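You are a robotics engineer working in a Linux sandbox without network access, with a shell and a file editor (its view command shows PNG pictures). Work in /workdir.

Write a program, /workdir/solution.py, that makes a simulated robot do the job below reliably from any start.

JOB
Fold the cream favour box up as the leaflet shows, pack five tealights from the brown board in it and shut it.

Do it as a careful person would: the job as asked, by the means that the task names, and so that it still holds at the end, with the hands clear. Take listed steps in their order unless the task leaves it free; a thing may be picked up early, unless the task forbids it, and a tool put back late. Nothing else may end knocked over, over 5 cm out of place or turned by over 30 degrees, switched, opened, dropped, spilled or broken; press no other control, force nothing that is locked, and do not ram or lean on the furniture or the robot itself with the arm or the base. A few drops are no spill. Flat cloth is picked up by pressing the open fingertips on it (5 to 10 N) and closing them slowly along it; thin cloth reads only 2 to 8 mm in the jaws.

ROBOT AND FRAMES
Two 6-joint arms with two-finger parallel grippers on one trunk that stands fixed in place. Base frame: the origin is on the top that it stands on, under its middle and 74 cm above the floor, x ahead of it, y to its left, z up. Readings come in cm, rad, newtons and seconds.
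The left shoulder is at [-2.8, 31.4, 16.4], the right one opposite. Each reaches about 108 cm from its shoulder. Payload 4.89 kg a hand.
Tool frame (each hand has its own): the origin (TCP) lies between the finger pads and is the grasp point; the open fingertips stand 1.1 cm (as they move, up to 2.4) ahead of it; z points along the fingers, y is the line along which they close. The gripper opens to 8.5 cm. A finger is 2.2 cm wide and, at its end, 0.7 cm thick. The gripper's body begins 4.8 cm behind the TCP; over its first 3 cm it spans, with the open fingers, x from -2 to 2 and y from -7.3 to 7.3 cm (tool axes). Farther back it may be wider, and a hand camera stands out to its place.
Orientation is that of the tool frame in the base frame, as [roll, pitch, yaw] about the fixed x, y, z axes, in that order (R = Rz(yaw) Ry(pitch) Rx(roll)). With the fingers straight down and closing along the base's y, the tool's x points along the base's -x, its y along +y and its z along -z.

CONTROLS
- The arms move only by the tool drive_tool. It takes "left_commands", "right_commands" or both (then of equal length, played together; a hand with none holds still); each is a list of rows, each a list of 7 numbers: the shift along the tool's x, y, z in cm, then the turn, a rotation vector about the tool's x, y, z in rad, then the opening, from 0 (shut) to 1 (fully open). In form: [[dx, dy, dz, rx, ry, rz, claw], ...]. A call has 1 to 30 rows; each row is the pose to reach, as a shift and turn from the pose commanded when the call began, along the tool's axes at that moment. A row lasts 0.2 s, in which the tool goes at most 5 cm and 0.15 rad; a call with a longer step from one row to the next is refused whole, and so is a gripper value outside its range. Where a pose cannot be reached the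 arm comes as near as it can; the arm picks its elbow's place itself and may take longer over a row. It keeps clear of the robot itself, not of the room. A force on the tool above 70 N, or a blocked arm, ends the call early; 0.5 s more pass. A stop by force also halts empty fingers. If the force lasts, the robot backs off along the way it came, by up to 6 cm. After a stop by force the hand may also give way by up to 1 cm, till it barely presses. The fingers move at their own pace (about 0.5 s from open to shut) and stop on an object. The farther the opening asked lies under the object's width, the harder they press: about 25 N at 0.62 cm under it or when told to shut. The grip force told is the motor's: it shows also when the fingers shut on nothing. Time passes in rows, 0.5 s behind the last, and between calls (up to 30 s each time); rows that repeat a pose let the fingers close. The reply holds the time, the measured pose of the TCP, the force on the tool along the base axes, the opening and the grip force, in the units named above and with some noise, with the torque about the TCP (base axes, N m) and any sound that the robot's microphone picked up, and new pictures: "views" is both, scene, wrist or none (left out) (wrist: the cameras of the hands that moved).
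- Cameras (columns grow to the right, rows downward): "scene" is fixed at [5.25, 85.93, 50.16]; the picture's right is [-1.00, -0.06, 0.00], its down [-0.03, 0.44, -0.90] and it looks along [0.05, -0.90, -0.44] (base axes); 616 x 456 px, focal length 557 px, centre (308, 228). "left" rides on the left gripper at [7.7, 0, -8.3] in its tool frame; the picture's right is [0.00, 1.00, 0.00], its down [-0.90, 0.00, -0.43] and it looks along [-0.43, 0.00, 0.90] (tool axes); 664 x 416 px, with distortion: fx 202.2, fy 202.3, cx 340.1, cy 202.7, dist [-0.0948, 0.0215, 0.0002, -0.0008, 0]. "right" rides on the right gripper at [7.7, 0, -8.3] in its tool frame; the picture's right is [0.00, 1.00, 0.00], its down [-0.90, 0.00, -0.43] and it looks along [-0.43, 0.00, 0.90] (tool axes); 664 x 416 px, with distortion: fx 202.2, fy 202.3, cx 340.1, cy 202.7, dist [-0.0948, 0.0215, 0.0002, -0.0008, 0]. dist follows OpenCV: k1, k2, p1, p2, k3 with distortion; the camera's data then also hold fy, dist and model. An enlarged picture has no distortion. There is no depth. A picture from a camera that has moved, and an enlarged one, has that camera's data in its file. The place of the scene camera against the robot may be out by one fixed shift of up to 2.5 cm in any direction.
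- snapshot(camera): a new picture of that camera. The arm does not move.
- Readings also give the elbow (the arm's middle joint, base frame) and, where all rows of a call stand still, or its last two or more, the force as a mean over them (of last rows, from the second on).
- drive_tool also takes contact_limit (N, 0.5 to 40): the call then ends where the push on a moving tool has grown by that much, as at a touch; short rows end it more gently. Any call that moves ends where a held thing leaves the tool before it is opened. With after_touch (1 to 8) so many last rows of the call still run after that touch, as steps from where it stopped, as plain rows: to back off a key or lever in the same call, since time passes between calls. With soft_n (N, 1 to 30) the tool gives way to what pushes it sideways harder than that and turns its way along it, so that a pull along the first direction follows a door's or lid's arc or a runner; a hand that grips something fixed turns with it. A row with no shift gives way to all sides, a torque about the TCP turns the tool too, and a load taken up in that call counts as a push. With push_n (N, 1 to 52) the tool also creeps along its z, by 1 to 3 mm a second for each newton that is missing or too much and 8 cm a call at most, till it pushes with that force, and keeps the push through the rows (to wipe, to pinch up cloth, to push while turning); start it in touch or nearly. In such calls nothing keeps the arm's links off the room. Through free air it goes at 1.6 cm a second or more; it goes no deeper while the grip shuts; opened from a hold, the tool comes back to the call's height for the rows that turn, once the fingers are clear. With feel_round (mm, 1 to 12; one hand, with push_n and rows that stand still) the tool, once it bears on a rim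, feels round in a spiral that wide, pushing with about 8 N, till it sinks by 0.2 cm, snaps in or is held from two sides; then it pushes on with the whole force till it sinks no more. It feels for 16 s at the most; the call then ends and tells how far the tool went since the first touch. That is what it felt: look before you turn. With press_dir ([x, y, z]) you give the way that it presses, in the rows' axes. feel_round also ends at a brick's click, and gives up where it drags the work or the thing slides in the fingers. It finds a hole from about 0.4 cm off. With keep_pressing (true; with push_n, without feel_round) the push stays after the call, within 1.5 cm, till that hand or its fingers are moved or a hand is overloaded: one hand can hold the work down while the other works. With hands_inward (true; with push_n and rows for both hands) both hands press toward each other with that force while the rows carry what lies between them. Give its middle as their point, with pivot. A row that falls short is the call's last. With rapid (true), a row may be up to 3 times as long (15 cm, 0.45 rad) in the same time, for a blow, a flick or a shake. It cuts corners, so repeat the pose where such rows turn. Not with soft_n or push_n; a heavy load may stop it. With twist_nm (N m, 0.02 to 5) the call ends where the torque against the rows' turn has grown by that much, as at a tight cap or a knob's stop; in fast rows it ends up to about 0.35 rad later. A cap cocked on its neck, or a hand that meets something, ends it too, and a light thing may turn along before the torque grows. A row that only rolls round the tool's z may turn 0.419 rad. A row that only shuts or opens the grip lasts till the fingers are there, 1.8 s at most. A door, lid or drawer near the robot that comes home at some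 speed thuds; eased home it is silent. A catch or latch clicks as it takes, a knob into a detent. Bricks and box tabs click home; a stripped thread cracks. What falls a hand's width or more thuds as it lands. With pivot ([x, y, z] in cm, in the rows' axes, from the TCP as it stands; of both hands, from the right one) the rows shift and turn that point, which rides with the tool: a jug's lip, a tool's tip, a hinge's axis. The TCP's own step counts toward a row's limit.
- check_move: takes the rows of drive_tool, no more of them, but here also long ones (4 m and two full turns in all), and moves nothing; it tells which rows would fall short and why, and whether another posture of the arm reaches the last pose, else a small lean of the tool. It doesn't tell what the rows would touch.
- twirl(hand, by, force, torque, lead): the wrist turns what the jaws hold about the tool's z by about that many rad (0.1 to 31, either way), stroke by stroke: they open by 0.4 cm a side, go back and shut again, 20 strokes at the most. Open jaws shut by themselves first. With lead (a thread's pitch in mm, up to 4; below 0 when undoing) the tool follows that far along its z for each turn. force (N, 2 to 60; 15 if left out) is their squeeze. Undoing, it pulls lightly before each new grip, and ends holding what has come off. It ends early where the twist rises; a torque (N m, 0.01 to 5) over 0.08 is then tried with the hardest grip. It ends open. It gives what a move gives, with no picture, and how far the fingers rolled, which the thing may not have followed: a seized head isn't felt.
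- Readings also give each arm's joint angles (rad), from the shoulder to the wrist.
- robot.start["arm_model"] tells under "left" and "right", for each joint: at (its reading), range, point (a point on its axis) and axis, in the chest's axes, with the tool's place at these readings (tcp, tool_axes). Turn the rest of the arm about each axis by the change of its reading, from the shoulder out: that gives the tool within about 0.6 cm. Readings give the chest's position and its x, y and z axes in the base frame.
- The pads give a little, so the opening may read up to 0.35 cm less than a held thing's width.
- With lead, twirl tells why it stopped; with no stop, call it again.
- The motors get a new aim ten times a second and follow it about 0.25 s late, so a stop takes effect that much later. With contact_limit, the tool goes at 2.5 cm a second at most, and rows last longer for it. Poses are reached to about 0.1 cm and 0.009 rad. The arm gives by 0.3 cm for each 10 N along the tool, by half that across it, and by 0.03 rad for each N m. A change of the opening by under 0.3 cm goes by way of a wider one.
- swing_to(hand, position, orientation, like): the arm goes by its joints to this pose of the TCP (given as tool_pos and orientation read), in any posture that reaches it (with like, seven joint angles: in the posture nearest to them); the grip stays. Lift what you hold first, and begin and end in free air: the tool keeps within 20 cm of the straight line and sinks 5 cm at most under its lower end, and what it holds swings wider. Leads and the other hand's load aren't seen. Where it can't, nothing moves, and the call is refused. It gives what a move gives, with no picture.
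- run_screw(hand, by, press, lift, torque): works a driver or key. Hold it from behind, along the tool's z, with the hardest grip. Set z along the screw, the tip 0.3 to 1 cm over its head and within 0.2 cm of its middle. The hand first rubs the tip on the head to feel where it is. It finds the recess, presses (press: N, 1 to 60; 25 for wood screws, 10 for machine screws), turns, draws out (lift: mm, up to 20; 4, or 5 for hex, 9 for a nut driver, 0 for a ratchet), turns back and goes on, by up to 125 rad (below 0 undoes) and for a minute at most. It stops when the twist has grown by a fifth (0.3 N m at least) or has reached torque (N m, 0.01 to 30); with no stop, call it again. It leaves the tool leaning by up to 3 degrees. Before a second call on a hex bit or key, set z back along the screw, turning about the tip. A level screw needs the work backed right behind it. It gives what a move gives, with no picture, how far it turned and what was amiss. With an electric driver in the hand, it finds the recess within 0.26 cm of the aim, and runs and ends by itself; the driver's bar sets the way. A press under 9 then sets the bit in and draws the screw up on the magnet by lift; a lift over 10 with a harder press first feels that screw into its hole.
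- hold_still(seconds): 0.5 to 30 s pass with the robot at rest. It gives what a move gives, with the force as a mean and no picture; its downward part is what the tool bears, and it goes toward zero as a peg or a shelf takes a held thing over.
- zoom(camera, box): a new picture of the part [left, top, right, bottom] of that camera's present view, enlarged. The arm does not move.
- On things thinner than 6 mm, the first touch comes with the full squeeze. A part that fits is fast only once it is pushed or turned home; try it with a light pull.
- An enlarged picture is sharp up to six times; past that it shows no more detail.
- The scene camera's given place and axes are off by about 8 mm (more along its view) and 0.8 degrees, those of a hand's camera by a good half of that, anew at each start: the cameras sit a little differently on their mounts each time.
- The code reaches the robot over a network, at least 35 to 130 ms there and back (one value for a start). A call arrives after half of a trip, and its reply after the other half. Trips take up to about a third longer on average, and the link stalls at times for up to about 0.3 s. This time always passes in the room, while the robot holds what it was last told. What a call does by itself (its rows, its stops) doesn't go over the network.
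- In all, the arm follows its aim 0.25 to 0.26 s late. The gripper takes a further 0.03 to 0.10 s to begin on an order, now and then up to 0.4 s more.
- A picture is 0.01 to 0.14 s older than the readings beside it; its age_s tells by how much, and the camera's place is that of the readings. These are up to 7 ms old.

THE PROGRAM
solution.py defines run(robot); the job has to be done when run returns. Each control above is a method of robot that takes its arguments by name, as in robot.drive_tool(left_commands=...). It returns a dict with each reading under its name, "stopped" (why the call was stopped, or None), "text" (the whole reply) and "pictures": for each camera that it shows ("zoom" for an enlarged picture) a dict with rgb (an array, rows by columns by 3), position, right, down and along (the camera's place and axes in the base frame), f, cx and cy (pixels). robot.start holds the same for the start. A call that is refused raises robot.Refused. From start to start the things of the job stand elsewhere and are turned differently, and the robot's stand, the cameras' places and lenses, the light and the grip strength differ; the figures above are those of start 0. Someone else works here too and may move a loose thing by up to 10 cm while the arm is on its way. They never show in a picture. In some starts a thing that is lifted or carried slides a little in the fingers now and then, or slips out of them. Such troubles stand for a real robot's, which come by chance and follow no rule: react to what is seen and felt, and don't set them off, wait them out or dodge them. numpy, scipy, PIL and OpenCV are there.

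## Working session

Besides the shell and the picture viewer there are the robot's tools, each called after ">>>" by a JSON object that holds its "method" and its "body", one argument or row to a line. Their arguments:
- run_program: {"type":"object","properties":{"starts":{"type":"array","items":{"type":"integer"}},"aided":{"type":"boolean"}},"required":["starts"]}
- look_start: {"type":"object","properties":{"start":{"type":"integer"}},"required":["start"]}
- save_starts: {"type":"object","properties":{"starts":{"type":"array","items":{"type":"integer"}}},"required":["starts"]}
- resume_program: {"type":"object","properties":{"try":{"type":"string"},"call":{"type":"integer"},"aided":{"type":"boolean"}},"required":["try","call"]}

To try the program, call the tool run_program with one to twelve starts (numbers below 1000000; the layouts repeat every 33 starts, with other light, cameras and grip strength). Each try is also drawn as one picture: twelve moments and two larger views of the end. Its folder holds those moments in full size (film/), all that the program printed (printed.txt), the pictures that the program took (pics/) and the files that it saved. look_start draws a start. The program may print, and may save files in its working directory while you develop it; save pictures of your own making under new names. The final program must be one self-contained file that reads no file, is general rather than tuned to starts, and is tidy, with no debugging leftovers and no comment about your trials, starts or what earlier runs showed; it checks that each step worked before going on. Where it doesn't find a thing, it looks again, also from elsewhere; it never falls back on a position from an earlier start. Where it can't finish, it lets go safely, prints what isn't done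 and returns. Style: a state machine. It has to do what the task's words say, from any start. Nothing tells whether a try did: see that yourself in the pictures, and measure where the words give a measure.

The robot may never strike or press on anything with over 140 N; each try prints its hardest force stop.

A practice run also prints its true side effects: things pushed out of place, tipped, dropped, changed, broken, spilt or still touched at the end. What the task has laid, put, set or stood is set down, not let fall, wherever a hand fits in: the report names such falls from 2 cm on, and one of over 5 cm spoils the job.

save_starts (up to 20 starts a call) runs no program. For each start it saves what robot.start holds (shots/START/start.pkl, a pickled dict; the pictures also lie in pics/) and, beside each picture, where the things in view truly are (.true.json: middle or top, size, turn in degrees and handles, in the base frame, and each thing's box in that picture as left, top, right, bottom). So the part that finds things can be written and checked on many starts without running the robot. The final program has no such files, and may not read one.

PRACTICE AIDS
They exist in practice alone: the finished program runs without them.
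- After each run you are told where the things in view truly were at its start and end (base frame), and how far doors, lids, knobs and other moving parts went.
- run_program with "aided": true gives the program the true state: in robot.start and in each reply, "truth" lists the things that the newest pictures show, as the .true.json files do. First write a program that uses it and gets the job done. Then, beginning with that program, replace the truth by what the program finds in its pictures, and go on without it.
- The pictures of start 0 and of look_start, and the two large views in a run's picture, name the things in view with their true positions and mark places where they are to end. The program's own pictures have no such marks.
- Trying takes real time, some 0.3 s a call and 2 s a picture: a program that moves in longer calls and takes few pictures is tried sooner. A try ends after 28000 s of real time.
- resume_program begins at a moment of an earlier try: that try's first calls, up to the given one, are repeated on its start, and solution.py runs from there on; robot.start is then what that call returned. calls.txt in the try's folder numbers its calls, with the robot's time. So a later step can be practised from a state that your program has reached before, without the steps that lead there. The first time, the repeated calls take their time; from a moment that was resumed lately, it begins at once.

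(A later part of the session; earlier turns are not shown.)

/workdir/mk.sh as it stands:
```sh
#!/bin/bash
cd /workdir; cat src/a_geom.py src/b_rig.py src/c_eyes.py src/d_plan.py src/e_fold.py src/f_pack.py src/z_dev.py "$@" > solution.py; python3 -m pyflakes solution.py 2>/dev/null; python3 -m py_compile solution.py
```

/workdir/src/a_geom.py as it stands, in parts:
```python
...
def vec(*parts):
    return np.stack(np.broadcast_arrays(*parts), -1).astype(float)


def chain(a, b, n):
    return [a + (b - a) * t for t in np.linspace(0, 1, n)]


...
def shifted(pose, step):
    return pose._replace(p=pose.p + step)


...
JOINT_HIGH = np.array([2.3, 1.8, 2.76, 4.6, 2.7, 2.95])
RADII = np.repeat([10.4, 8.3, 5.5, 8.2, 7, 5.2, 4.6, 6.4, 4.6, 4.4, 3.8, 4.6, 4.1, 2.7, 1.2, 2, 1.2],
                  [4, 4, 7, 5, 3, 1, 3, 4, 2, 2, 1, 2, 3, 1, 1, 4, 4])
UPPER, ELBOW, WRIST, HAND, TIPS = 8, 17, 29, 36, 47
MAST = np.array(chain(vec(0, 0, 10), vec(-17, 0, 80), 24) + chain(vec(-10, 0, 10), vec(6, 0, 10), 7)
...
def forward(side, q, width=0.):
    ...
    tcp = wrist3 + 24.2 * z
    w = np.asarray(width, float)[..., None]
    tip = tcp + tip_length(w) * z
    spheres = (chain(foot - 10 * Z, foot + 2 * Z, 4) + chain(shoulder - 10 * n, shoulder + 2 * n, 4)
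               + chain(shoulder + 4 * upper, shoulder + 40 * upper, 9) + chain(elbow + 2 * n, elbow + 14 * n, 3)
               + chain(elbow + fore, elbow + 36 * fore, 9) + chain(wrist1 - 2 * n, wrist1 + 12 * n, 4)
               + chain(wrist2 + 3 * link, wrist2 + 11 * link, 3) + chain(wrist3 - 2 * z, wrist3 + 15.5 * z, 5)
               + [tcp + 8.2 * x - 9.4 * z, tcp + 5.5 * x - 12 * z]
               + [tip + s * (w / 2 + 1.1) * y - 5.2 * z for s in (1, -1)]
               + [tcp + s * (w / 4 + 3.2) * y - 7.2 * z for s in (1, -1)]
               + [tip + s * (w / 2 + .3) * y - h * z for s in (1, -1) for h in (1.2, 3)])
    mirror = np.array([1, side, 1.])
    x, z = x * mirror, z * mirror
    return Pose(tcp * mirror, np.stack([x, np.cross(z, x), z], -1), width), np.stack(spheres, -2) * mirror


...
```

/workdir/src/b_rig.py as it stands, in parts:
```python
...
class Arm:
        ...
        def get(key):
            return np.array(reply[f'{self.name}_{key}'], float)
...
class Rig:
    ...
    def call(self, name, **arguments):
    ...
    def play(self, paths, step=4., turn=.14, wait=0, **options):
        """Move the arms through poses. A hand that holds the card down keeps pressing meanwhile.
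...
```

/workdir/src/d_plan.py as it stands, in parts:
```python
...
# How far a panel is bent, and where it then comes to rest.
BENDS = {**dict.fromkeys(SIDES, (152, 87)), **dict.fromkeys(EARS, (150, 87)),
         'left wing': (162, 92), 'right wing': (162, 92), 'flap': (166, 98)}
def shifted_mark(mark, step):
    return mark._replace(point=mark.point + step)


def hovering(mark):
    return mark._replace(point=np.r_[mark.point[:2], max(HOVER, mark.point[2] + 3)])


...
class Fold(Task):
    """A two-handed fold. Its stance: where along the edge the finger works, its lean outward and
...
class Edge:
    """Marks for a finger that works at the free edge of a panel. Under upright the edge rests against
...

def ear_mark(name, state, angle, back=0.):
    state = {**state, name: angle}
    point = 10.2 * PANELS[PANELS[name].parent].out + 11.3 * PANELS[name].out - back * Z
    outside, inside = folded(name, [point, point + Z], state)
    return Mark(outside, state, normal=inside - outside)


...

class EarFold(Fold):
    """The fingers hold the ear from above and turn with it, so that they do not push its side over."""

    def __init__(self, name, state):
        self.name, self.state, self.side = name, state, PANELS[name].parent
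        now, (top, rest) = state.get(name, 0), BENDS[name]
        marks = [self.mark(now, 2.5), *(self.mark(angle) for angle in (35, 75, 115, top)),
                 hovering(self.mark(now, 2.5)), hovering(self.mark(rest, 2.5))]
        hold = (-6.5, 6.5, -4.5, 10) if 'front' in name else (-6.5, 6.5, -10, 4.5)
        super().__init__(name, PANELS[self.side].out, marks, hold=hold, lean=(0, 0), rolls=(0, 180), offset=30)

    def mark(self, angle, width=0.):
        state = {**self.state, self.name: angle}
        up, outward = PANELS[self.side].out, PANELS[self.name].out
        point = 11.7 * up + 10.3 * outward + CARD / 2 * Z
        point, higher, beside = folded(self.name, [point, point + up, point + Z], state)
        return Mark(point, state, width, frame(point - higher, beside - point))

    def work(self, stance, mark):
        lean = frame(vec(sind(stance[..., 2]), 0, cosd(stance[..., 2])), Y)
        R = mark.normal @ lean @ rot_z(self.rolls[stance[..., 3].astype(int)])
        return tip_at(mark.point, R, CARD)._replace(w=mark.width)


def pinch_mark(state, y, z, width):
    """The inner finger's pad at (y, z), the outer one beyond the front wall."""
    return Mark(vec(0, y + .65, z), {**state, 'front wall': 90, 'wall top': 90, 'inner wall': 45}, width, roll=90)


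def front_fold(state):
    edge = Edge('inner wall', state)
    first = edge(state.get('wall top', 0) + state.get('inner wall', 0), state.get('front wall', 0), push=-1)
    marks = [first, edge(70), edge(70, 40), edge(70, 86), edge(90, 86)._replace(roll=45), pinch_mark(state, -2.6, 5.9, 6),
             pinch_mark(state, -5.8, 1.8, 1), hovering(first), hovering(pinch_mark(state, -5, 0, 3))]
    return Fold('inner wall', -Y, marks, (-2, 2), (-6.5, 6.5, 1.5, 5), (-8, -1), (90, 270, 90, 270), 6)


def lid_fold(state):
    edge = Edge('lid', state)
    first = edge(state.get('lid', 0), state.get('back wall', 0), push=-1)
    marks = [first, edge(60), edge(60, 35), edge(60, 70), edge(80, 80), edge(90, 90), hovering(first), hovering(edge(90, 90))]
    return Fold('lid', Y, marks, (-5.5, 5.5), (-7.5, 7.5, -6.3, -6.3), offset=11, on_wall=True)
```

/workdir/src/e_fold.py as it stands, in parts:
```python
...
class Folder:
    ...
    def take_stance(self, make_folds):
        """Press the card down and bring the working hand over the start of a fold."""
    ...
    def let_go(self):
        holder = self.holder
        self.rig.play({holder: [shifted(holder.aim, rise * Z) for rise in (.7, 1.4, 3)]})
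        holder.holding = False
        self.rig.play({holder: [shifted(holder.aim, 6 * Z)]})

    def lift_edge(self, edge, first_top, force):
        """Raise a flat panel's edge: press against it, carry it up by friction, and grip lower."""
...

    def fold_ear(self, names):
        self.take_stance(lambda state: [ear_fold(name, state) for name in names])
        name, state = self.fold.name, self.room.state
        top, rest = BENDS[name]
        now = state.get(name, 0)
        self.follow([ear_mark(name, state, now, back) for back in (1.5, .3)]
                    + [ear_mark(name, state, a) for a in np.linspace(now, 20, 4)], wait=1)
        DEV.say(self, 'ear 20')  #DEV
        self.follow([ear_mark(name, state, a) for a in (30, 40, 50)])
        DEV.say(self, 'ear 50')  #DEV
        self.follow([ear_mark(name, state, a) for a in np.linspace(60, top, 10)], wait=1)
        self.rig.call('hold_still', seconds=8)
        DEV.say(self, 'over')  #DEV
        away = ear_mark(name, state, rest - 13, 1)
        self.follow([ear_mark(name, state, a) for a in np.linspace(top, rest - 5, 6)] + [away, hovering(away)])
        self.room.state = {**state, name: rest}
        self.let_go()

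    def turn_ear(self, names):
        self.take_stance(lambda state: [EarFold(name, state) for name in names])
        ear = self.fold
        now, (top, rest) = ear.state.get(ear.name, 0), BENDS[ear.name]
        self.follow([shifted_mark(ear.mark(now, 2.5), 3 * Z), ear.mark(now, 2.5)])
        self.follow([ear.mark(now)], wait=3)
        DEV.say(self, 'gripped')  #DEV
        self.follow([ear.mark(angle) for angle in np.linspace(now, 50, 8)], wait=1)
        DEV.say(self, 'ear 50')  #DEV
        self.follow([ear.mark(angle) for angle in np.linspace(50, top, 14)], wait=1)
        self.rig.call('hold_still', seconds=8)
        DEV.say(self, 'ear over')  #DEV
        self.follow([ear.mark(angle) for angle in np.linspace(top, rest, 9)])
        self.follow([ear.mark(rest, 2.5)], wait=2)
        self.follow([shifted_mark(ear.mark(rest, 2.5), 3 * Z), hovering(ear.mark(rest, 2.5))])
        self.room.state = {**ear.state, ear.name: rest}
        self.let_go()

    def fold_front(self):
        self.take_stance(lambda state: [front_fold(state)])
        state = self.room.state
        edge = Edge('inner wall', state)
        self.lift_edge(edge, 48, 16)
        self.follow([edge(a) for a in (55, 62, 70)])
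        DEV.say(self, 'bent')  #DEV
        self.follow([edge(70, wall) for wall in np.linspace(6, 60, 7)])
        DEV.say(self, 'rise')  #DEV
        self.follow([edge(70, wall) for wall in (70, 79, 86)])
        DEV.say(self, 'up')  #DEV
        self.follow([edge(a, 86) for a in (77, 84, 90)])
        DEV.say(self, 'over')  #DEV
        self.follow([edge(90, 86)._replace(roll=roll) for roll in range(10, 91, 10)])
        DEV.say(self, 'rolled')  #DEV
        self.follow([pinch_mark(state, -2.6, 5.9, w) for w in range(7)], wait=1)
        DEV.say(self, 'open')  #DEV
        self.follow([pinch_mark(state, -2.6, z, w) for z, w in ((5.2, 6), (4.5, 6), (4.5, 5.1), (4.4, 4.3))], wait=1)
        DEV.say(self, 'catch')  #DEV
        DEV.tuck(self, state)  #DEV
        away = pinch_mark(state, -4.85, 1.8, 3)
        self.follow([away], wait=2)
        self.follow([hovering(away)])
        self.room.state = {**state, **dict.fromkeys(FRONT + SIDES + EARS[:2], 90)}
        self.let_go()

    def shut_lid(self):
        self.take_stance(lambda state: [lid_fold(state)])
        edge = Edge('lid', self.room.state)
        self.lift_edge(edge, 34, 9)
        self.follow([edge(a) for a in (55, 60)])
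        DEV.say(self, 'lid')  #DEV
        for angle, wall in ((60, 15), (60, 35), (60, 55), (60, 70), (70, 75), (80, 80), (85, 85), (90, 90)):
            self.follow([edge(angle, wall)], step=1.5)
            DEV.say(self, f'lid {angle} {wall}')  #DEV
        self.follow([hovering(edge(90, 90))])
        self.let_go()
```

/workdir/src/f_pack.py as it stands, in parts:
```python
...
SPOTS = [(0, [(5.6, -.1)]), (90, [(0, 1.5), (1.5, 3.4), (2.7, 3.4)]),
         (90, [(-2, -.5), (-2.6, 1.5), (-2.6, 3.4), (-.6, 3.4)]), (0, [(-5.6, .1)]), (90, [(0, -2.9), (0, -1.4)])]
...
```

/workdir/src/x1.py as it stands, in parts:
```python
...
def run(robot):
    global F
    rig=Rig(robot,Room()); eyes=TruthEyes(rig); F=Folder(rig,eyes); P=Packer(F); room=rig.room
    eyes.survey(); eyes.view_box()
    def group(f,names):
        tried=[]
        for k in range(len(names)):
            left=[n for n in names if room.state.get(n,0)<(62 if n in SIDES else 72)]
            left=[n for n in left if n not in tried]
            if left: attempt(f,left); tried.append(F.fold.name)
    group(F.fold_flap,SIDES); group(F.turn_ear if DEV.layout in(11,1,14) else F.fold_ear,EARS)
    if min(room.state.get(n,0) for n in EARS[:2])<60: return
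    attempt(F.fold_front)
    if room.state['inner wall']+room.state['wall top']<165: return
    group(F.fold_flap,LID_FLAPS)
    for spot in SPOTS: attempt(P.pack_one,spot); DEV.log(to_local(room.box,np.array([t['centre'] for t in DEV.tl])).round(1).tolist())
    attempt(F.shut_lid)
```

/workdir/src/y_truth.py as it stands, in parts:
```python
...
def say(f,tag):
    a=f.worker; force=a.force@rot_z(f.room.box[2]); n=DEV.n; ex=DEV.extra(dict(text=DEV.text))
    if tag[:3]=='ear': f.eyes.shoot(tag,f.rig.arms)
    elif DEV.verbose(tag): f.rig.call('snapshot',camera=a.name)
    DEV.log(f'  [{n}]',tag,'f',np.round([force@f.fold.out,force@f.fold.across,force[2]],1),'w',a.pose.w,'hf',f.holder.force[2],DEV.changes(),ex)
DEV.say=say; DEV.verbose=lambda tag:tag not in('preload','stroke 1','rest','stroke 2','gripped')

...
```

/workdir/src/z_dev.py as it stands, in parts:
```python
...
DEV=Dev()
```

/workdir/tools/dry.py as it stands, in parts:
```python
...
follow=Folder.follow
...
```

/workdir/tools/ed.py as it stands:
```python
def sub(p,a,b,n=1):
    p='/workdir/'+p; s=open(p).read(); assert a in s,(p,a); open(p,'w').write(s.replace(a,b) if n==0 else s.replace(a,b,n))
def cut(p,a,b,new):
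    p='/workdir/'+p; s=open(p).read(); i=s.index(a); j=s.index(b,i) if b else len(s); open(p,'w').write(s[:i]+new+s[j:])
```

View /workdir/tmp/m1.png

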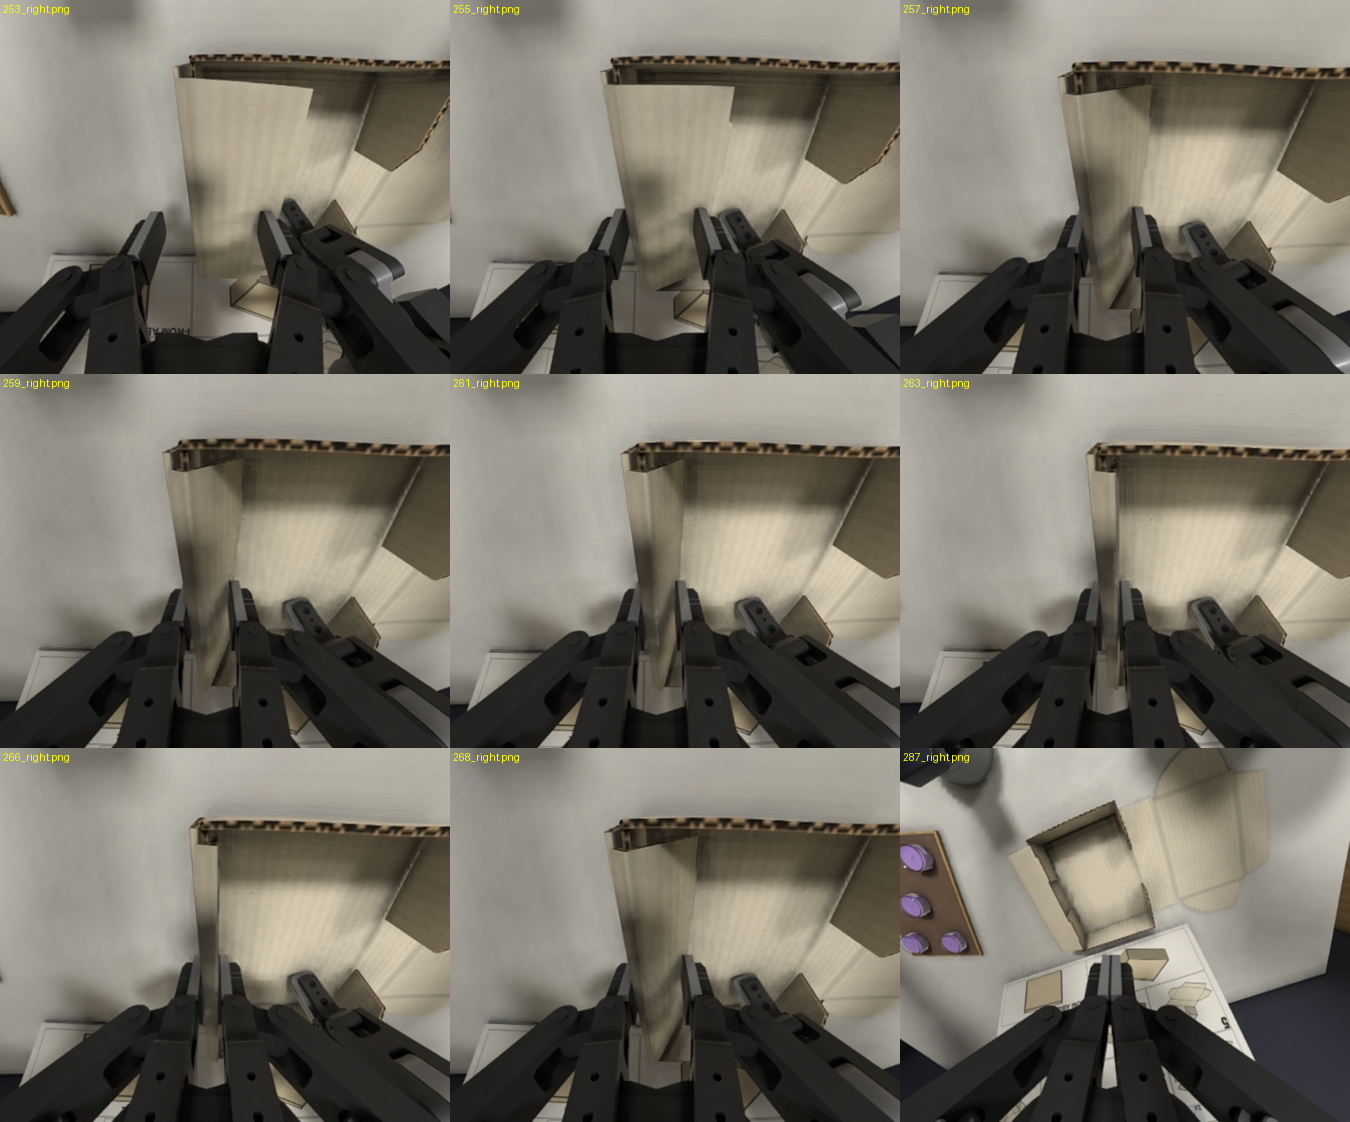

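```bash
cd /workdir; grep -v "stop: .*by as much" runs/038_start1/log.txt | sed -e 's/  */ /g' | cut -c1-200 | head -70; grep -n "stop:" runs/038_start1/log.txt | cut -c1-250 | head -5
```

```text
survey [ 18.1 16.4 149. ] [ 16.6 -21.3 82. ] [ 47.1 3.3 -95. ] 5
[9] t=10.1 view left [ 18.1 16.4 149. ] 
== fold_flap ['left side', 'right side']
 plan left side 1.4 1 [ -0.05 -4.37 -12.81 0.99 0.19 -3.63 -0.33 -0.6 91.61]
 touch -0.09903006825188432 [ 0.3 -0.7 1.8]
 [20] preload f [ 8.5 -2.6 3. ] w 0.0 hf 34.6 
 [21] stroke 1 f [12.6 -3.4 4.7] w 0.0 hf 35.7 
 [22] rest f [0.2 0.5 0.4] w 0.0 hf 35.3 
 [23] stroke 2 f [ 6.8 -2.1 2.2] w 0.0 hf 34.9 
 [25] over f [ 5.8 -0.3 7.5] w 0.0 hf 35.3 left side=143.4 left front ear=-20.0 left back ear=-20.0 
[32] t=59.1 view right [ 18.1 16.5 148. ] left side=85.0 left back ear=-7.6 left front ear=-5.5
== fold_flap ['right side']
 plan right side 1.6 -1 [ 4.4 -4.62 25. 1.62 -3.3 2.86 -0.6 0.27 -51.84]
TROUBLE the card is not at the expected height
[40] t=75.5 view right [ 18.1 16.5 148. ] left side=75.5
== fold_flap ['right side']
 plan right side 1.6 -1 [ 5. -3.62 22.2 1.07 -4.02 2.96 -0.53 -0.34 35.46]
 touch -0.012298899581152822 [0.6 0.7 0.8]
 [51] preload f [13.4 2. 5.6] w 0.0 hf 35.7 left side=72.3 
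 [52] stroke 1 f [11.1 -0.2 3.9] w 0.0 hf 34.4 
 [53] rest f [0.7 0.3 0.1] w 0.0 hf 33.7 
 [54] stroke 2 f [4. 2.3 1.6] w 0.0 hf 34.5 
 [56] over f [ 4.3 -2.2 7. ] w 0.0 hf 35.2 right back ear=-24.8 right side=145.1 right front ear=-24.8 
[63] t=123.2 view left [ 18.1 16.5 149. ] right side=85.9 right back ear=-10.9 right front ear=-10.9
== turn_ear ['left front ear', 'right front ear', 'left back ear', 'right back ear']
 plan left front ear 1.5 1 [ 0. 0. -8.51 0.12 1.85 -2.3 0.36 0.6 150.56]
 touch -0.18067215585136664 [ 0.5 -0.6 0.5]
 [74] gripped f [ 3.6 2. -0.1] w 0.3 hf 36.8 
 [75] ear 50 f [-0.6 0.8 -2.4] w 0.26 hf 36.9 left front ear=50.1 
 [79] ear over f [ 0.8 -3. -3.4] w 0.32 hf 35.8 left front ear=149.3 
[89] t=171.0 view right [ 18.2 16.5 149. ] left front ear=86.9
== turn_ear ['right front ear', 'left back ear', 'right back ear']
 plan right front ear -2.9 1 [ 0. 0. -17.18 1.64 6.5 10. 0.6 0.27 -176.86]
 plan left back ear 1.5 1 [ 0. 0. 8.51 0.02 5.87 -7.46 -0.37 0.06 75.38]
 touch -0.0910042517850791 [-0.4 0.6 -0.7]
 [101] gripped f [-2.6 0.1 0.2] w 0.31 hf 33.0 
 [102] ear 50 f [-2.8 2.4 -0.8] w 0.31 hf 31.4 left back ear=49.4 
 [106] ear over f [-4.3 4.5 -3.4] w 0.31 hf 30.9 left back ear=148.9 left side=69.7 
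[116] t=226.0 view right [ 18.3 16.6 149. ] left back ear=86.7
== turn_ear ['right front ear', 'right back ear']
 plan right front ear -2.9 1 [ 0. 0. -17.16 1.13 6.5 10. 0.6 0.27 142.45]
 plan right back ear 1.6 1 [ 0. 0. -10.55 1.44 -1.81 -1.4 -0.53 -0.07 -46.01]
 touch -0.13514806636134158 [-0.1 -0.5 1.5]
 [129] gripped f [ 1.3 -1.7 0.3] w 0.34 hf 33.3 left front ear=75.2 left side=71.9 
 [130] ear 50 f [ 0.1 -0.4 0.1] w 0.26 hf 33.2 right back ear=49.7 
 [134] ear over f [0.2 5.6 2.2] w 0.31 hf 31.6 right back ear=149.6 
[144] t=288.2 view right [ 18.4 16.6 149. ] right back ear=86.7
== turn_ear ['right front ear']
 plan right front ear -2.9 1 [ 0. 0. -17.96 1.15 6.5 8.63 0.6 0.33 107.63]
 plan moved right front ear 2.2 [ 16.68 9.68 107.35]
 shift left 3.0 [ 18.4 16.6 149. ] -> [ 16.68 9.68 107.35]
[154] t=329.1 view left [ 16.6 9.3 107. ] left side=77.2
 plan right front ear 2.3 1 [ 0. 0. -24.31 0.98 6.5 7.86 0.26 0.6 180. ]
 touch -0.1430912929363577 [ 0.5 -0.7 0.7]
 [165] gripped f [ 0.6 -1.5 -0.1] w 0.26 hf 37.1 
 [166] ear 50 f [-2.1 -1.5 0.2] w 0.32 hf 37.8 right front ear=50.1 
 [170] ear over f [-1.9 5.7 0.1] w 0.32 hf 36.4 right front ear=150.7 
[180] t=376.4 view right [ 16.6 9.5 108. ] right front ear=87.8
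== fold_front
 plan inner wall 2.2 1 [ 1.84 -8. 5.88 1.16 -0. 3.46 0.22 0.33 -136.91]
 touch -0.03814815996231613 [ 0.2 -0.6 0.7]
 [192] preload f [7.1 1.8 3. ] w 0.01 hf 34.3 
 [193] stroke 1 f [ 6.6 -0.9 4. ] w 0.01 hf 33.2 
 [194] rest f [ 0.7 -1.2 0. ] w 0.01 hf 34.1 
 [195] stroke 2 f [4.9 1.4 1.7] w 0.01 hf 32.9 
 [196] bent f [ 4.6 -1.5 2.3] w 0.01 hf 33.3 inner wall=24.8 wall top=31.4 front wall=9.6 
 [198] rise f [1.7 0.2 2.7] w 0.01 hf 33.2 inner wall=21.5 front wall=68.7 
 [200] up f [ 4.7 -1. 3.3] w 0.01 hf 33.4 inner wall=28.4 wall top=29.3 front wall=91.7 right front ear=112.2 
 [202] over f [2.6 1.5 4.2] w 0.01 hf 32.6 inner wall=61.0 wall top=22.8 right front ear=106.6 left front ear=94.9 
 [204] rolled f [0.6 0.4 3.3] w 0.01 hf 34.4 wall top=29.9 front wall=86.8 right front ear=89.5 left front ear=88.8 
5:   stop: stopped in row 1 (left hand): the force on the tool changed by as much as was asked; the commanded pose now lies on the row's line, as far along as the tool got |  [ 0.05 -0.13  2.6   1.95  1.26 -2.19]
15:   stop: stopped in row 1 (right hand): the force on the tool changed by as much as was asked; the commanded pose now lies on the row's line, as far along as the tool got |  [ 0.81  0.35  2.23  2.73  1.   -0.9 ]
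20:   stop: stopped in row 1 (right hand): the force on the tool changed by as much as was asked; the commanded pose now lies on the row's line, as far along as the tool got |  [ 0.87  0.52  1.78  1.91  1.16 -2.41]
30:   stop: stopped in row 1 (left hand): the force on the tool changed by as much as was asked; the commanded pose now lies on the row's line, as far along as the tool got |  [1.17 0.02 2.71 2.67 2.18 0.13]
39:   stop: stopped in row 1 (left hand): the force on the tool changed by as much as was asked; the commanded pose now lies on the row's line, as far along as the tool got |  [ 0.4  -0.25  2.65  2.06  1.68 -1.96]
```

```bash
cd /workdir; cat tools/dry.py; cat tools/ed.py
```

```text
"""Kinematic dry run of the whole sequence with perfect perception: dry.py starts..."""
import sys,os,pickle,time,json
os.environ['OMP_NUM_THREADS']='1'
sys.path.insert(0,'/workdir/tools'); os.chdir('/workdir')
LAY=pickle.load(open('tmp/layouts.pkl','rb'))
src=open('solution.py').read().replace("open('log.txt','a')","open('/workdir/tmp/dry%d.txt','w')"%os.getpid()); exec(src)
class Fake:
    class Refused(Exception): pass
    def __init__(s,n):
        s.start=pickle.load(open(f'shots/{n}/start.pkl','rb')); s.r={k:v for k,v in s.start.items() if k!='pictures'}; s.r['text']=''; s.t=0; s.worst=9; s.bad=0
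        s.P={h:Arm(h,s.start).pose for h in('left','right')}
    def drive_tool(s,views=None,contact_limit=None,**k):
        stop=None; Sp={}
        for h,side in(('left',-1),('right',1)):
            rows=k.get(h+'_commands'); p0=s.P[h]
            if not rows: continue
            prev=p0; ps=[]
            for r in rows:
                P=Pose(p0.p+p0.R@r[:3],p0.R@Rotation.from_rotvec(r[3:6]).as_matrix(),r[6]*8.5)
                assert norm(P.p-prev.p)<=5.001 and norm(turn_between(P.R,prev.R))<=.1501 and 0<=r[6]<=1,(r,len(rows)); prev=P; ps.append(P)
            if contact_limit==4 and s.folder.holder is not None and h==s.folder.holder.name and s.mode=='fold': P=shifted(P,.65*Z); stop='as much as was asked'
            q,ok=inverse(side,Pose(*map(np.array,zip(*ps))))
            q0=inverse(side,p0)[0]; jump=abs(np.diff(np.r_[[q0],q],axis=0)).max(); other='left' if side==1 else 'right'
            S=forward(side,q,np.array([x.w for x in ps]))[1]; g=arm_gap(S,forward(-side,inverse(-side,s.P[other])[0],0.)[1]).min(); rg=s.folder.room.arm_gap(S).min()
            if not ok.all() or jump>.5 or g<.3 or (rg<0 and s.t>8): s.bad+=1; DEV.log('!!!',h,'ok',ok.all(),'jump',round(jump,2),'gap',round(g,1),'room',round(rg,1),'qmin',q.min(0),'qmax',q.max(0))
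            s.P[h]=P; s.t+=.2*len(rows); q=inverse(side,P)[0]
            s.r.update({h+'_tool_pos':P.p,h+'_orientation':Rotation.from_matrix(P.R).as_euler('xyz'),h+'_gripper_width':P.w if s.mode!='pack' or P.w>0 else 4.1,h+'_joint angles':np.insert(q,2,0),h+'_ft_force':[0,0,35 if P.p[2]<9 else 0]})
        s.t+=.6; return {**s.r,'stopped':stop,'time':s.t}
    def hold_still(s,seconds): s.t+=seconds; return {**s.r,'stopped':None,'time':s.t}
    def snapshot(s,camera): return {**s.r,'stopped':None,'time':s.t,'pictures':{}}
class DryEyes(Eyes):
    def view_box(s,fav=None):
        room=s.room; s.go_look(to_world(room.box,np.array([[0,3.,0]]))[0],room.box[2]+np.array([0,180,20,-20,160,200]),(24,29,34),fav)
    def confirm_box(s,*a): pass
    def find_light(s,arm,i): return s.room.lights[i]
DEV.say=DEV.tuck=lambda *a:0
follow=Folder.follow
def f2(self,*a,**k): follow(self,*a,**k); return self.fold.out*15+3*Z
Folder.follow=f2
sb=Folder.shift_box
def sb2(self,goal):
    v=self.eyes.view_box; self.eyes.view_box=lambda a:(setattr(self.room,'box',goal),v(a)); self.moves+=1
    try: sb(self,goal)
    finally: self.eyes.view_box=v
Folder.shift_box=sb2
mr=Folder.make_room
for n in map(int,sys.argv[1:]):
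    l=LAY[n%33]; fk=Fake(n); room=Room(); rig=Rig(fk,room); eyes=DryEyes(rig); F=fk.folder=Folder(rig,eyes); P=Packer(F); F.moves=0; fk.mode='fold'; t=time.time(); out=[]
    DEV.log('#### start',n)
    try:
        for a in rig.arms:
            if abs(a.pose.p[1])>66:
                foot=FOOT*[1,a.side,1]; d=(a.pose.p-foot)*[1,1,0]; rig.play({a:[shifted(a.aim,-d*(1-34/norm(d)))]})
        rig.play({a:[Pose(np.r_[a.aim.p[:2],44],a.aim.R,0.)] for a in rig.arms})
        room.table_edge=25 if l['lf'][0][0]<0 else 60
        room.box,room.board,room.leaflet=(np.array([*l[k][0][:2],l[k][1]],float) for k in('box','board','lf')); room.lights=np.array([[*p[:2],1.9] for p in l['tl']])
        steps=[(F.fold_flap,SIDES)]*2+[(getattr(F,os.environ.get('EAR','turn_ear')),EARS)]*4+[(F.fold_front,)]+[(F.fold_flap,LID_FLAPS)]*3+[(P.pack_one,k) for k in SPOTS]+[(F.shut_lid,)]
        eyes.view_box()
        for f,*a in steps:
            if a and type(a[0])==list: a=[[k for k in a[0] if room.state.get(k,0)<60]]
            DEV.log('==',f.__name__,*a); fk.mode='pack' if f==P.pack_one else 'fold'; m=F.moves; f(*a); eyes.view_box(F.worker); out.append(str(F.moves-m))
    except Trouble as e: out.append(f'TROUBLE {f.__name__} {a} {e}')
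    print(n,''.join(out),'bad',fk.bad,'sim',round(fk.t),'cpu',round(time.time()-t),flush=True)
print('log','/workdir/tmp/dry%d.txt'%os.getpid())
def sub(p,a,b,n=1):
    p='/workdir/'+p; s=open(p).read(); assert a in s,(p,a); open(p,'w').write(s.replace(a,b) if n==0 else s.replace(a,b,n))
def cut(p,a,b,new):
    p='/workdir/'+p; s=open(p).read(); i=s.index(a); j=s.index(b,i) if b else len(s); open(p,'w').write(s[:i]+new+s[j:])
```

```bash
cd /workdir; cat > tmp/p1.py <<'EOF'
import sys; sys.path.insert(0,'/workdir/tools')
from ed import *
sub('src/a_geom.py',"4.1, 2.7, 1.2, 2, 1.2],\n                  [4, 4, 7, 5, 3, 1, 3, 4, 2, 2, 1, 2, 3, 1, 1, 4, 4])","4.1, 2.7, 1.2, 1.5, 1.2],\n                  [4, 4, 7, 5, 3, 1, 3, 4, 2, 2, 1, 2, 3, 1, 1, 6, 4])")
sub('src/a_geom.py',"8, 17, 29, 36, 47","8, 17, 29, 36, 49")
cut('src/a_geom.py',"               + [tip + s * (w / 2 + 1.1)","               + [tip + s * (w / 2 + .3)","""               + [point for s in (1, -1) for point in chain(tip + s * (w / 2 + 1.8) * y - 5.3 * z,
                                                            tcp + s * (4.9 + .08 * w) * y - (6.6 + .28 * w) * z, 3)]
""")
sub('src/d_plan.py',"(152, 87)","(161, 90)")
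cut('src/d_plan.py',"def ear_mark","class EarFold","")
sub('src/d_plan.py',"""    def mark(self, angle, width=0.):
        state = {**self.state, self.name: angle}
""","""    def mark(self, angle, width=0.):
        upright = np.clip((angle - self.state.get(self.name, 0)) / 30, 0, 1)
        state = {**self.state, self.name: angle, self.side: 89 * upright + self.state[self.side] * (1 - upright)}
""")
cut('src/d_plan.py',"    marks = [first, edge(70), edge(70, 40)","    return Fold('inner wall'","""    marks = [first, edge(70), edge(70, 40), edge(70, 83), edge(70, 83)._replace(roll=45),
             edge(70, 83)._replace(roll=90, width=5.5), pinch_mark(state, -2.6, 4.5, 5.5),
             pinch_mark(state, -5.8, 1.8, 1), hovering(first), hovering(pinch_mark(state, -5, 0, 3))]
""")
cut('src/e_fold.py',"    def fold_ear","    def turn_ear","")
cut('src/e_fold.py',"        self.follow([edge(70, wall) for wall in (70, 79, 86)])","        DEV.say(self, 'catch')","""        self.follow([edge(70, wall) for wall in (70, 77, 83)])
        self.follow([edge(70, 83)._replace(roll=roll) for roll in range(10, 91, 10)])
        DEV.say(self, 'rolled')  #DEV
        self.follow([edge(70, 83)._replace(roll=90, width=width) for width in np.linspace(.5, 5.5, 11)])
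        DEV.say(self, 'open')  #DEV
        self.follow([edge(angle, wall)._replace(roll=90, width=5.5) for angle, wall in ((77, 85), (84, 87), (91, 88))]
                    + [pinch_mark(state, -2.6, z, w) for z, w in ((5.2, 5.5), (4.6, 5.5), (4.5, 4.9), (4.4, 4.3))], wait=1)
""")
cut('src/e_fold.py',"    def shut_lid","","""    def shut_lid(self):
        self.take_stance(lambda state: [lid_fold(state)])
        edge = Edge('lid', self.room.state)
        self.lift_edge(edge, 34, 9)
        self.follow([edge(a) for a in (55, 60)])
        DEV.say(self, 'lid')  #DEV
        for angle, wall in ((60, 15), (60, 35), (60, 55), (60, 70), (70, 75), (80, 80), (85, 85), (90, 88)):
            self.follow([edge(angle, wall)], step=1.5)
            DEV.say(self, f'lid {angle} {wall}')  #DEV
        DEV.lid(self, edge)  #DEV
        self.follow([hovering(edge(90, 90))])
        self.let_go()

""")
EOF
python3 tmp/p1.py
cat > src/x2.py <<'EOF'
def tuck(F,st):
    a=F.worker
    def go(*ps,w=None,**k):
        F.follow([pinch_mark(st,y,z,y+6.86) for y,z in ps],wait=1,**k)
        if w is not None: F.rig.play({a:[a.aim._replace(w=w)]},wait=3)
        DEV.say(F,f'tuck {ps[-1]} {w}')
    def down(d,w):
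        F.rig.play({a:[shifted(a.aim,-d*Z)._replace(w=w)]},.3,wait=2); DEV.say(F,f'down {d} {w}')
    def A(): down(.5,1.); down(.5,1.); down(.5,1.)
    def B(): down(0,.65); down(.5,.65); down(.5,.65); down(.5,.65)
    def C(): down(0,0.); down(.5,0.); down(.5,0.); down(.5,0.)
    def D(): go((-6.1,2.7),w=0); down(.7,0.); down(.7,0.); F.rig.call('hold_still',seconds=10)
    go((-2.95,3.7),(-3.35,3.1),(-3.8,2.6),(-4.3,2.2))
    for v in (A,B,C,D) if DEV.layout%2 else (C,B,D,A):
        go((-4.8,2.2),(-5.3,2.45),(-5.85,2.7))
        v()
        go((-4.3,2.2))
        if DEV.last['wall top']+DEV.last['inner wall']>170: break
DEV.tuck=tuck
def lid(F,edge):
    def press(dy,dz):
        F.follow([shifted_mark(edge(90,90),vec(0,dy,dz))],step=.4,wait=1); DEV.say(F,f'lid press {dy} {dz}')
    press(0,0); press(-.2,-.3); press(-.2,-.6); press(0,.5); press(0,2); press(0,-.3); press(-.3,-.9)
    F.rig.call('hold_still',seconds=20); press(0,.5); press(0,2)
DEV.lid=lid
EOF
python3 - <<'EOF'
import sys; sys.path.insert(0,'/workdir/tools')
from ed import *
sub('src/x1.py',"F.turn_ear if DEV.layout in(11,1,14) else F.fold_ear","F.turn_ear")
sub('src/x1.py',"    for spot in SPOTS:","    for spot in SPOTS[:0]:")
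sub('src/y_truth.py',"if tag[:3]=='ear': f.eyes","if tag[:3]=='lid': f.eyes")
sub('src/y_truth.py',"'gripped')","'gripped','ear 50','ear over','over','bent')")
sub('tools/dry.py',"DEV.say=DEV.tuck=","DEV.say=DEV.tuck=DEV.lid=")
EOF
./mk.sh src/y_truth.py src/x1.py src/x2.py; (timeout 500 python3 tools/dry.py 11 8 & timeout 500 python3 tools/dry.py 17 4; wait)
```

```text
11 0100010001000000 bad 0 sim 907 cpu 101
17 0000110001000000 bad 0 sim 880 cpu 140
8 010111010100TROUBLE pack_one [(90, [(-2, -0.5), (-2.6, 1.5), (-2.6, 3.4), (-0.6, 3.4)])] no free way for the left arm bad 1 sim 834 cpu 193
log /workdir/tmp/dry5806.txt
4 000011010100TROUBLE pack_one [(90, [(-2, -0.5), (-2.6, 1.5), (-2.6, 3.4), (-0.6, 3.4)])] no free way for the left arm bad 1 sim 787 cpu 161
log /workdir/tmp/dry5805.txt
```

>>> {"method": "run_program", "body": {
  "starts": [11,17,25,4],
  "aided": true
}}

```text
start 11: the program ran to its end; ended at 761 s after 378 calls; force stops 0; side effects: none; picture: runs/039_start11/film.png
truly, at the start (base frame, cm): cream favour box middle [13.4, 22.5, 0.2], turned 3.0 degrees; tealight middle [6.8, -24.2, 1.9], turned -127.0 degrees; cream favour box inside top [13.4, 22.6, 0.3], turned 3.0 degrees; tealight middle [9.9, -15.7, 1.9], turned -144.0 degrees; tealight middle [21.9, -29.6, 1.9], turned -76.0 degrees; tealight middle [24.9, -21.1, 1.9], turned -93.0 degrees; box leaflet middle [47.9, 2.0, 13.3], turned -90.0 degrees; cream favour box right front ear middle [25.2, 13.9, 0.2], turned to -0.0 degrees (shut 90.0, open 0.0); brown board middle [15.9, -22.6, 0.5], turned -110.0 degrees; cream favour box inner wall middle [14.3, 7.2, 0.2], turned to 0.0 degrees (shut 90.0, open 0.0); cream favour box wall top middle [14.1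, 10.2, 0.2], turned to -0.0 degrees (shut 90.0, open 0.0); cream favour box right side middle [24.7, 23.1, 0.2], turned to -0.0 degrees (shut 90.0, open 0.0)
truly, at the end (base frame, cm): cream favour box middle [21.0, 2.6, 0.2], turned -18.0 degrees; tealight middle [6.8, -24.2, 1.9], turned -127.0 degrees; cream favour box inside top [21.1, 2.8, 0.3], turned -18.0 degrees; tealight middle [9.9, -15.7, 1.9], turned -144.0 degrees; tealight middle [21.9, -29.6, 1.9], turned -76.0 degrees; tealight middle [24.9, -21.1, 1.9], turned -93.0 degrees; tealight middle [15.9, -22.6, 1.9], turned -110.0 degrees; cream favour box wall top middle [19.1, -3.4, 5.5], turned to 80.6 degrees (shut 90.0, open 0.0); cream favour box right back ear middle [28.4, 7.0, 2.8], turned to 87.5 degrees (shut 90.0, open 0.0); cream favour box right side middle [29.3, 0.0, 2.8], turned to 90.0 degrees (shut 90.0, open 0.0); cream favour box left back ear middle [17.5, 10.5, 2.8], turned to 87.1 degrees (shut 90.0, open 0.0); cream favour box inner wall middle [19.2, -3.1, 3.0], turned to 98.6 degrees (shut 90.0, open 0.0); cream favour box front wall middle [19.0, -3.7, 2.8], turned to 89.5 degrees (shut 90.0, open 0.0); cream favour box left side middle [12.8, 5.2, 2.8], turned to 89.9 degrees (shut 90.0, open 0.0); cream favour box back wall middle [23.8, 11.5, 0.2], turned to -0.0 degrees (shut 90.0, open 0.0); cream favour box right lid wing middle [34.3, 17.4, 3.0], turned to 91.2 degrees (shut 90.0, open 0.0)
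truly, parts that move: cream favour box right front ear turns from 90 (shut) to 0 (open) degrees: -0 at the start, -67.3 to 149.4 on the way, 89.6 at the end; cream favour box inner wall turns from 90 (shut) to 0 (open) degrees: 0 at the start, 0 to 109.9 on the way, 98.6 at the end; cream favour box wall top turns from 90 (shut) to 0 (open) degrees: -0 at the start, -0 to 98 on the way, 80.6 at the end; cream favour box right side turns from 90 (shut) to 0 (open) degrees: -0 at the start, -0 to 157.5 on the way, 90 at the end; cream favour box back wall turns from 90 (shut) to 0 (open) degrees: -0 at the start, -0.7 to 2 on the way, -0 at the end; cream favour box right back ear turns from 90 (shut) to 0 (open) degrees: 0 at the start, -67.3 to 149.8 on the way, 87.5 at the end; cream favour box front wall turns from 90 (shut) to 0 (open) degrees: -0 at the start, -0.2 to 90.5 on the way, 89.5 at the end; cream favour box left side turns from 90 (shut) to 0 (open) degrees: -0 at the start, -0 to 155.8 on the way, 89.9 at the end

start 17: the program ran to its end; ended at 709 s after 313 calls; force stops 0; side effects: none; picture: runs/039_start17/film.png
truly, at the start (base frame, cm): cream favour box middle [20.5, 19.9, 0.2], turned 19.0 degrees; tealight middle [19.5, -22.5, 1.9], turned -9.0 degrees; cream favour box inside top [20.5, 20.1, 0.3], turned 19.0 degrees; tealight middle [12.7, -8.0, 1.9], turned 42.0 degrees; tealight middle [20.8, -4.2, 1.9], turned 59.0 degrees; tealight middle [27.7, -18.7, 1.9], turned 8.0 degrees; tealight middle [20.2, -13.4, 1.9], turned 25.0 degrees; box leaflet middle [47.2, 11.7, 13.3], turned -88.0 degrees; cream favour box right front ear middle [34.2, 14.8, 0.2], turned to -0.0 degrees (shut 90.0, open 0.0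); cream favour box right side middle [31.2, 23.6, 0.2], turned to -0.0 degrees (shut 90.0, open 0.0); cream favour box right back ear middle [28.2, 32.4, 0.2], turned to 0.0 degrees (shut 90.0, open 0.0); brown board middle [20.2, -13.4, 0.5], turned 25.0 degrees; cream favour box front wall middle [23.5, 11.1, 0.2], turned to -0.0 degrees (shut 90.0, open 0.0); cream favour box wall top middle [24.5, 8.3, 0.2], turned to -0.0 degrees (shut 90.0, open 0.0); cream favour box inner wall middle [25.4, 5.5, 0.2], turned to 0.0 degrees (shut 90.0, open 0.0)
truly, at the end (base frame, cm): cream favour box middle [12.4, 15.9, 0.2], turned 94.0 degrees; tealight middle [19.5, -22.5, 1.9], turned -9.0 degrees; cream favour box inside top [12.2, 15.9, 0.3], turned 94.0 degrees; tealight middle [12.7, -8.0, 1.9], turned 42.0 degrees; tealight middle [20.8, -4.2, 1.9], turned 59.0 degrees; tealight middle [27.7, -18.7, 1.9], turned 8.0 degrees; tealight middle [20.2, -13.4, 1.9], turned 25.0 degrees; cream favour box wall top middle [18.8, 16.3, 5.5], turned to 80.0 degrees (shut 90.0, open 0.0); cream favour box left back ear middle [6.3, 9.8, 2.8], turned to 87.0 degrees (shut 90.0, open 0.0); cream favour box left side middle [13.0, 7.3, 2.8], turned to 89.9 degrees (shut 90.0, open 0.0); cream favour box right back ear middle [5.6, 21.2, 2.8], turned to 87.1 degrees (shut 90.0, open 0.0); cream favour box inner wall middle [18.4, 16.3, 3.0], turned to 99.1 degrees (shut 90.0, open 0.0); cream favour box front wall middle [19.1, 16.3, 2.8], turned to 89.6 degrees (shut 90.0, open 0.0); cream favour box right side middle [11.9, 24.5, 2.8], turned to 90.4 degrees (shut 90.0, open 0.0); cream favour box back wall middle [3.1, 15.3, 0.2], turned to -0.1 degrees (shut 90.0, open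 0.0); cream favour box left lid wing middle [-5.4, 6.5, 2.1], turned to 88.3 degrees (shut 90.0, open 0.0)
truly, parts that move: cream favour box right front ear turns from 90 (shut) to 0 (open) degrees: -0 at the start, -63 to 149.6 on the way, 89.6 at the end; cream favour box right side turns from 90 (shut) to 0 (open) degrees: -0 at the start, -0 to 156.1 on the way, 90.4 at the end; cream favour box right back ear turns from 90 (shut) to 0 (open) degrees: 0 at the start, -63 to 149.7 on the way, 87.1 at the end; cream favour box front wall turns from 90 (shut) to 0 (open) degrees: -0 at the start, -0.1 to 90.5 on the way, 89.6 at the end; cream favour box wall top turns from 90 (shut) to 0 (open) degrees: -0 at the start, -0 to 97.7 on the way, 80 at the end; cream favour box inner wall turns from 90 (shut) to 0 (open) degrees: 0 at the start, 0 to 108.9 on the way, 99.1 at the end; cream favour box back wall turns from 90 (shut) to 0 (open) degrees: -0 at the start, -0.6 to 1.2 on the way, -0.1 at the end; cream favour box left side turns from 90 (shut) to 0 (open) degrees: -0 at the start, -0 to 153.9 on the way, 89.9 at the end

start 25: the program ran to its end; ended at 477 s after 215 calls; force stops 0; side effects: none; picture: runs/039_start25/film.png
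truly, at the start (base frame, cm): cream favour box middle [18.0, 27.5, 0.2], turned -8.0 degrees; tealight middle [19.5, -12.7, 1.9], turned 71.0 degrees; cream favour box inside top [18.1, 27.6, 0.3], turned -8.0 degrees; tealight middle [3.3, -21.2, 1.9], turned 105.0 degrees; tealight middle [3.5, -12.2, 1.9], turned 122.0 degrees; tealight middle [19.2, -21.7, 1.9], turned 54.0 degrees; tealight middle [11.4, -17.0, 1.9], turned 88.0 degrees; box leaflet middle [48.3, -0.5, 13.3], turned -93.0 degrees; cream favour box right front ear middle [27.9, 16.7, 0.2], turned to -0.0 degrees (shut 90.0, open 0.0); cream favour box right side middle [29.2, 25.9, 0.2], turned to -0.0 degrees (shut 90.0, open 0.0)
truly, at the end (base frame, cm): cream favour box middle [21.3, 13.6, 0.2], turned 29.0 degrees; tealight middle [19.5, -12.7, 1.9], turned 71.0 degrees; cream favour box inside top [21.2, 13.7, 0.3], turned 29.0 degrees; tealight middle [3.3, -21.2, 1.9], turned 105.0 degrees; tealight middle [3.5, -12.2, 1.9], turned 122.0 degrees; tealight middle [19.2, -21.7, 1.9], turned 54.0 degrees; tealight middle [11.4, -17.0, 1.9], turned 88.0 degrees; cream favour box inner wall middle [24.8, 7.3, 5.7], turned to 59.4 degrees (shut 90.0, open 0.0); cream favour box right back ear middle [23.1, 22.0, 2.8], turned to 87.5 degrees (shut 90.0, open 0.0); cream favour box right side middle [28.8, 17.8, 2.8], turned to 90.0 degrees (shut 90.0, open 0.0); cream favour box right front ear middle [29.4, 10.8, 2.8], turned to 88.5 degrees (shut 90.0, open 0.0); cream favour box left back ear middle [13.1, 16.4, 2.8], turned to 86.3 degrees (shut 90.0, open 0.0); cream favour box front wall middle [25.4, 6.3, 2.2], turned to 51.6 degrees (shut 90.0, open 0.0); cream favour box left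 side middle [13.7, 9.3, 2.8], turned to 89.9 degrees (shut 90.0, open 0.0); cream favour box left front ear middle [19.4, 5.2, 2.8], turned to 88.7 degrees (shut 90.0, open 0.0); cream favour box back wall middle [16.7, 21.7, 0.2], turned to 0.0 degrees (shut 90.0, open 0.0)
truly, parts that move: cream favour box right front ear turns from 90 (shut) to 0 (open) degrees: -0 at the start, -61.3 to 149.3 on the way, 88.5 at the end; cream favour box right side turns from 90 (shut) to 0 (open) degrees: -0 at the start, -0 to 155.6 on the way, 90 at the end; cream favour box right back ear turns from 90 (shut) to 0 (open) degrees: 0 at the start, -61.4 to 149.9 on the way, 87.5 at the end; cream favour box front wall turns from 90 (shut) to 0 (open) degrees: -0 at the start, -0.1 to 90.5 on the way, 51.6 at the end; cream favour box back wall turns from 90 (shut) to 0 (open) degrees: -0 at the start, -0.7 to 0.7 on the way, 0 at the end; cream favour box wall top turns from 90 (shut) to 0 (open) degrees: -0 at the start, -0 to 97.6 on the way, 53.3 at the end; cream favour box inner wall turns from 90 (shut) to 0 (open) degrees: 0 at the start, 0 to 102.1 on the way, 59.4 at the end; cream favour box right lid wing turns from 90 (shut) to 0 (open) degrees: 0 at the start, 0 to 0.1 on the way, 0.1 at the end

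start 4: the program ran to its end; ended at 538 s after 249 calls; force stops 0; side effects: none; picture: runs/039_start4/film.png
truly, at the start (base frame, cm): cream favour box middle [8.2, 21.5, 0.2], turned -172.0 degrees; tealight middle [15.1, -31.0, 1.9], turned -175.0 degrees; cream favour box inside top [8.3, 21.3, 0.3], turned -172.0 degrees; tealight middle [9.7, -13.5, 1.9], turned 151.0 degrees; tealight middle [6.3, -29.1, 1.9], turned -158.0 degrees; tealight middle [12.4, -22.2, 1.9], turned 168.0 degrees; tealight middle [18.5, -15.4, 1.9], turned 134.0 degrees; box leaflet middle [43.1, 7.0, 13.3], turned -104.0 degrees; cream favour box left lid wing middle [20.9, 4.7, 0.2], turned to 0.0 degrees (shut 90.0, open 0.0); cream favour box left back ear middle [20.7, 13.9, 0.2], turned to 0.0 degrees (shut 90.0, open 0.0); cream favour box lid flap middle [12.0, -4.7, 0.2], turned to 0.0 degrees (shut 90.0, open 0.0); cream favour box lid middle [10.8, 3.5, 0.2], turned to -0.0 degrees (shut 90.0, open 0.0); cream favour box left side middle [19.4, 23.1, 0.2], turned to -0.0 degrees (shut 90.0, open 0.0); cream favour box back wall middle [9.6, 12.2, 0.2], turned to -0.0 degrees (shut 90.0, open 0.0); brown board middle [12.4, -22.2, 0.5], turned 168.0 degrees
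truly, at the end (base frame, cm): cream favour box middle [11.6, 4.6, 0.2], turned 113.0 degrees; tealight middle [14.7, -32.8, 1.9], turned -162.0 degrees; cream favour box inside top [11.4, 4.6, 0.3], turned 113.0 degrees; tealight middle [5.6, -16.9, 1.9], turned 163.0 degrees; tealight middle [5.8, -32.9, 1.9], turned -145.0 degrees; tealight middle [10.1, -24.9, 1.9], turned -179.0 degrees; tealight middle [14.5, -16.8, 1.9], turned 147.0 degrees; cream favour box inner wall middle [18.5, 7.6, 6.0], turned to 72.7 degrees (shut 90.0, open 0.0); cream favour box right back ear middle [2.9, 7.2, 2.8], turned to 76.3 degrees (shut 90.0, open 0.0); cream favour box right side middle [8.2, 12.6, 2.8], turned to 90.8 degrees (shut 90.0, open 0.0); cream favour box left back ear middle [7.9, -3.2, 2.8], turned to 87.9 degrees (shut 90.0, open 0.0); cream favour box right front ear middle [15.2, 12.3, 2.8], turned to 89.3 degrees (shut 90.0, open 0.0); cream favour box wall top middle [20.7, 8.5, 4.7], turned to 34.1 degrees (shut 90.0, open 0.0); cream favour box left side middle [15.0, -3.3, 2.8], turned to 89.9 degrees (shut 90.0, open 0.0); cream favour box front wall middle [19.2, 7.9, 2.2], turned to 51.7 degrees (shut 90.0, open 0.0); cream favour box left front ear middle [19.7, 1.9, 2.8], turned to 89.0 degrees (shut 90.0, open 0.0)
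truly, parts that move: cream favour box left lid wing turns from 90 (shut) to 0 (open) degrees: 0 at the start, 0 to 0 on the way, 0 at the end; cream favour box left back ear turns from 90 (shut) to 0 (open) degrees: 0 at the start, -43.8 to 150.5 on the way, 87.9 at the end; cream favour box lid flap turns from 90 (shut) to 0 (open) degrees: 0 at the start, 0 to 0 on the way, -0 at the end; cream favour box lid turns from 90 (shut) to 0 (open) degrees: -0 at the start, -0.1 to 0.6 on the way, -0.1 at the end; cream favour box left side turns from 90 (shut) to 0 (open) degrees: -0 at the start, -0 to 150.6 on the way, 89.9 at the end; cream favour box back wall turns from 90 (shut) to 0 (open) degrees: -0 at the start, -0.1 to 0.4 on the way, 0 at the end; cream favour box front wall turns from 90 (shut) to 0 (open) degrees: -0 at the start, -0.1 to 90.6 on the way, 51.7 at the end; cream favour box left front ear turns from 90 (shut) to 0 (open) degrees: -0 at the start, -43.8 to 150.4 on the way, 89 at the end
```

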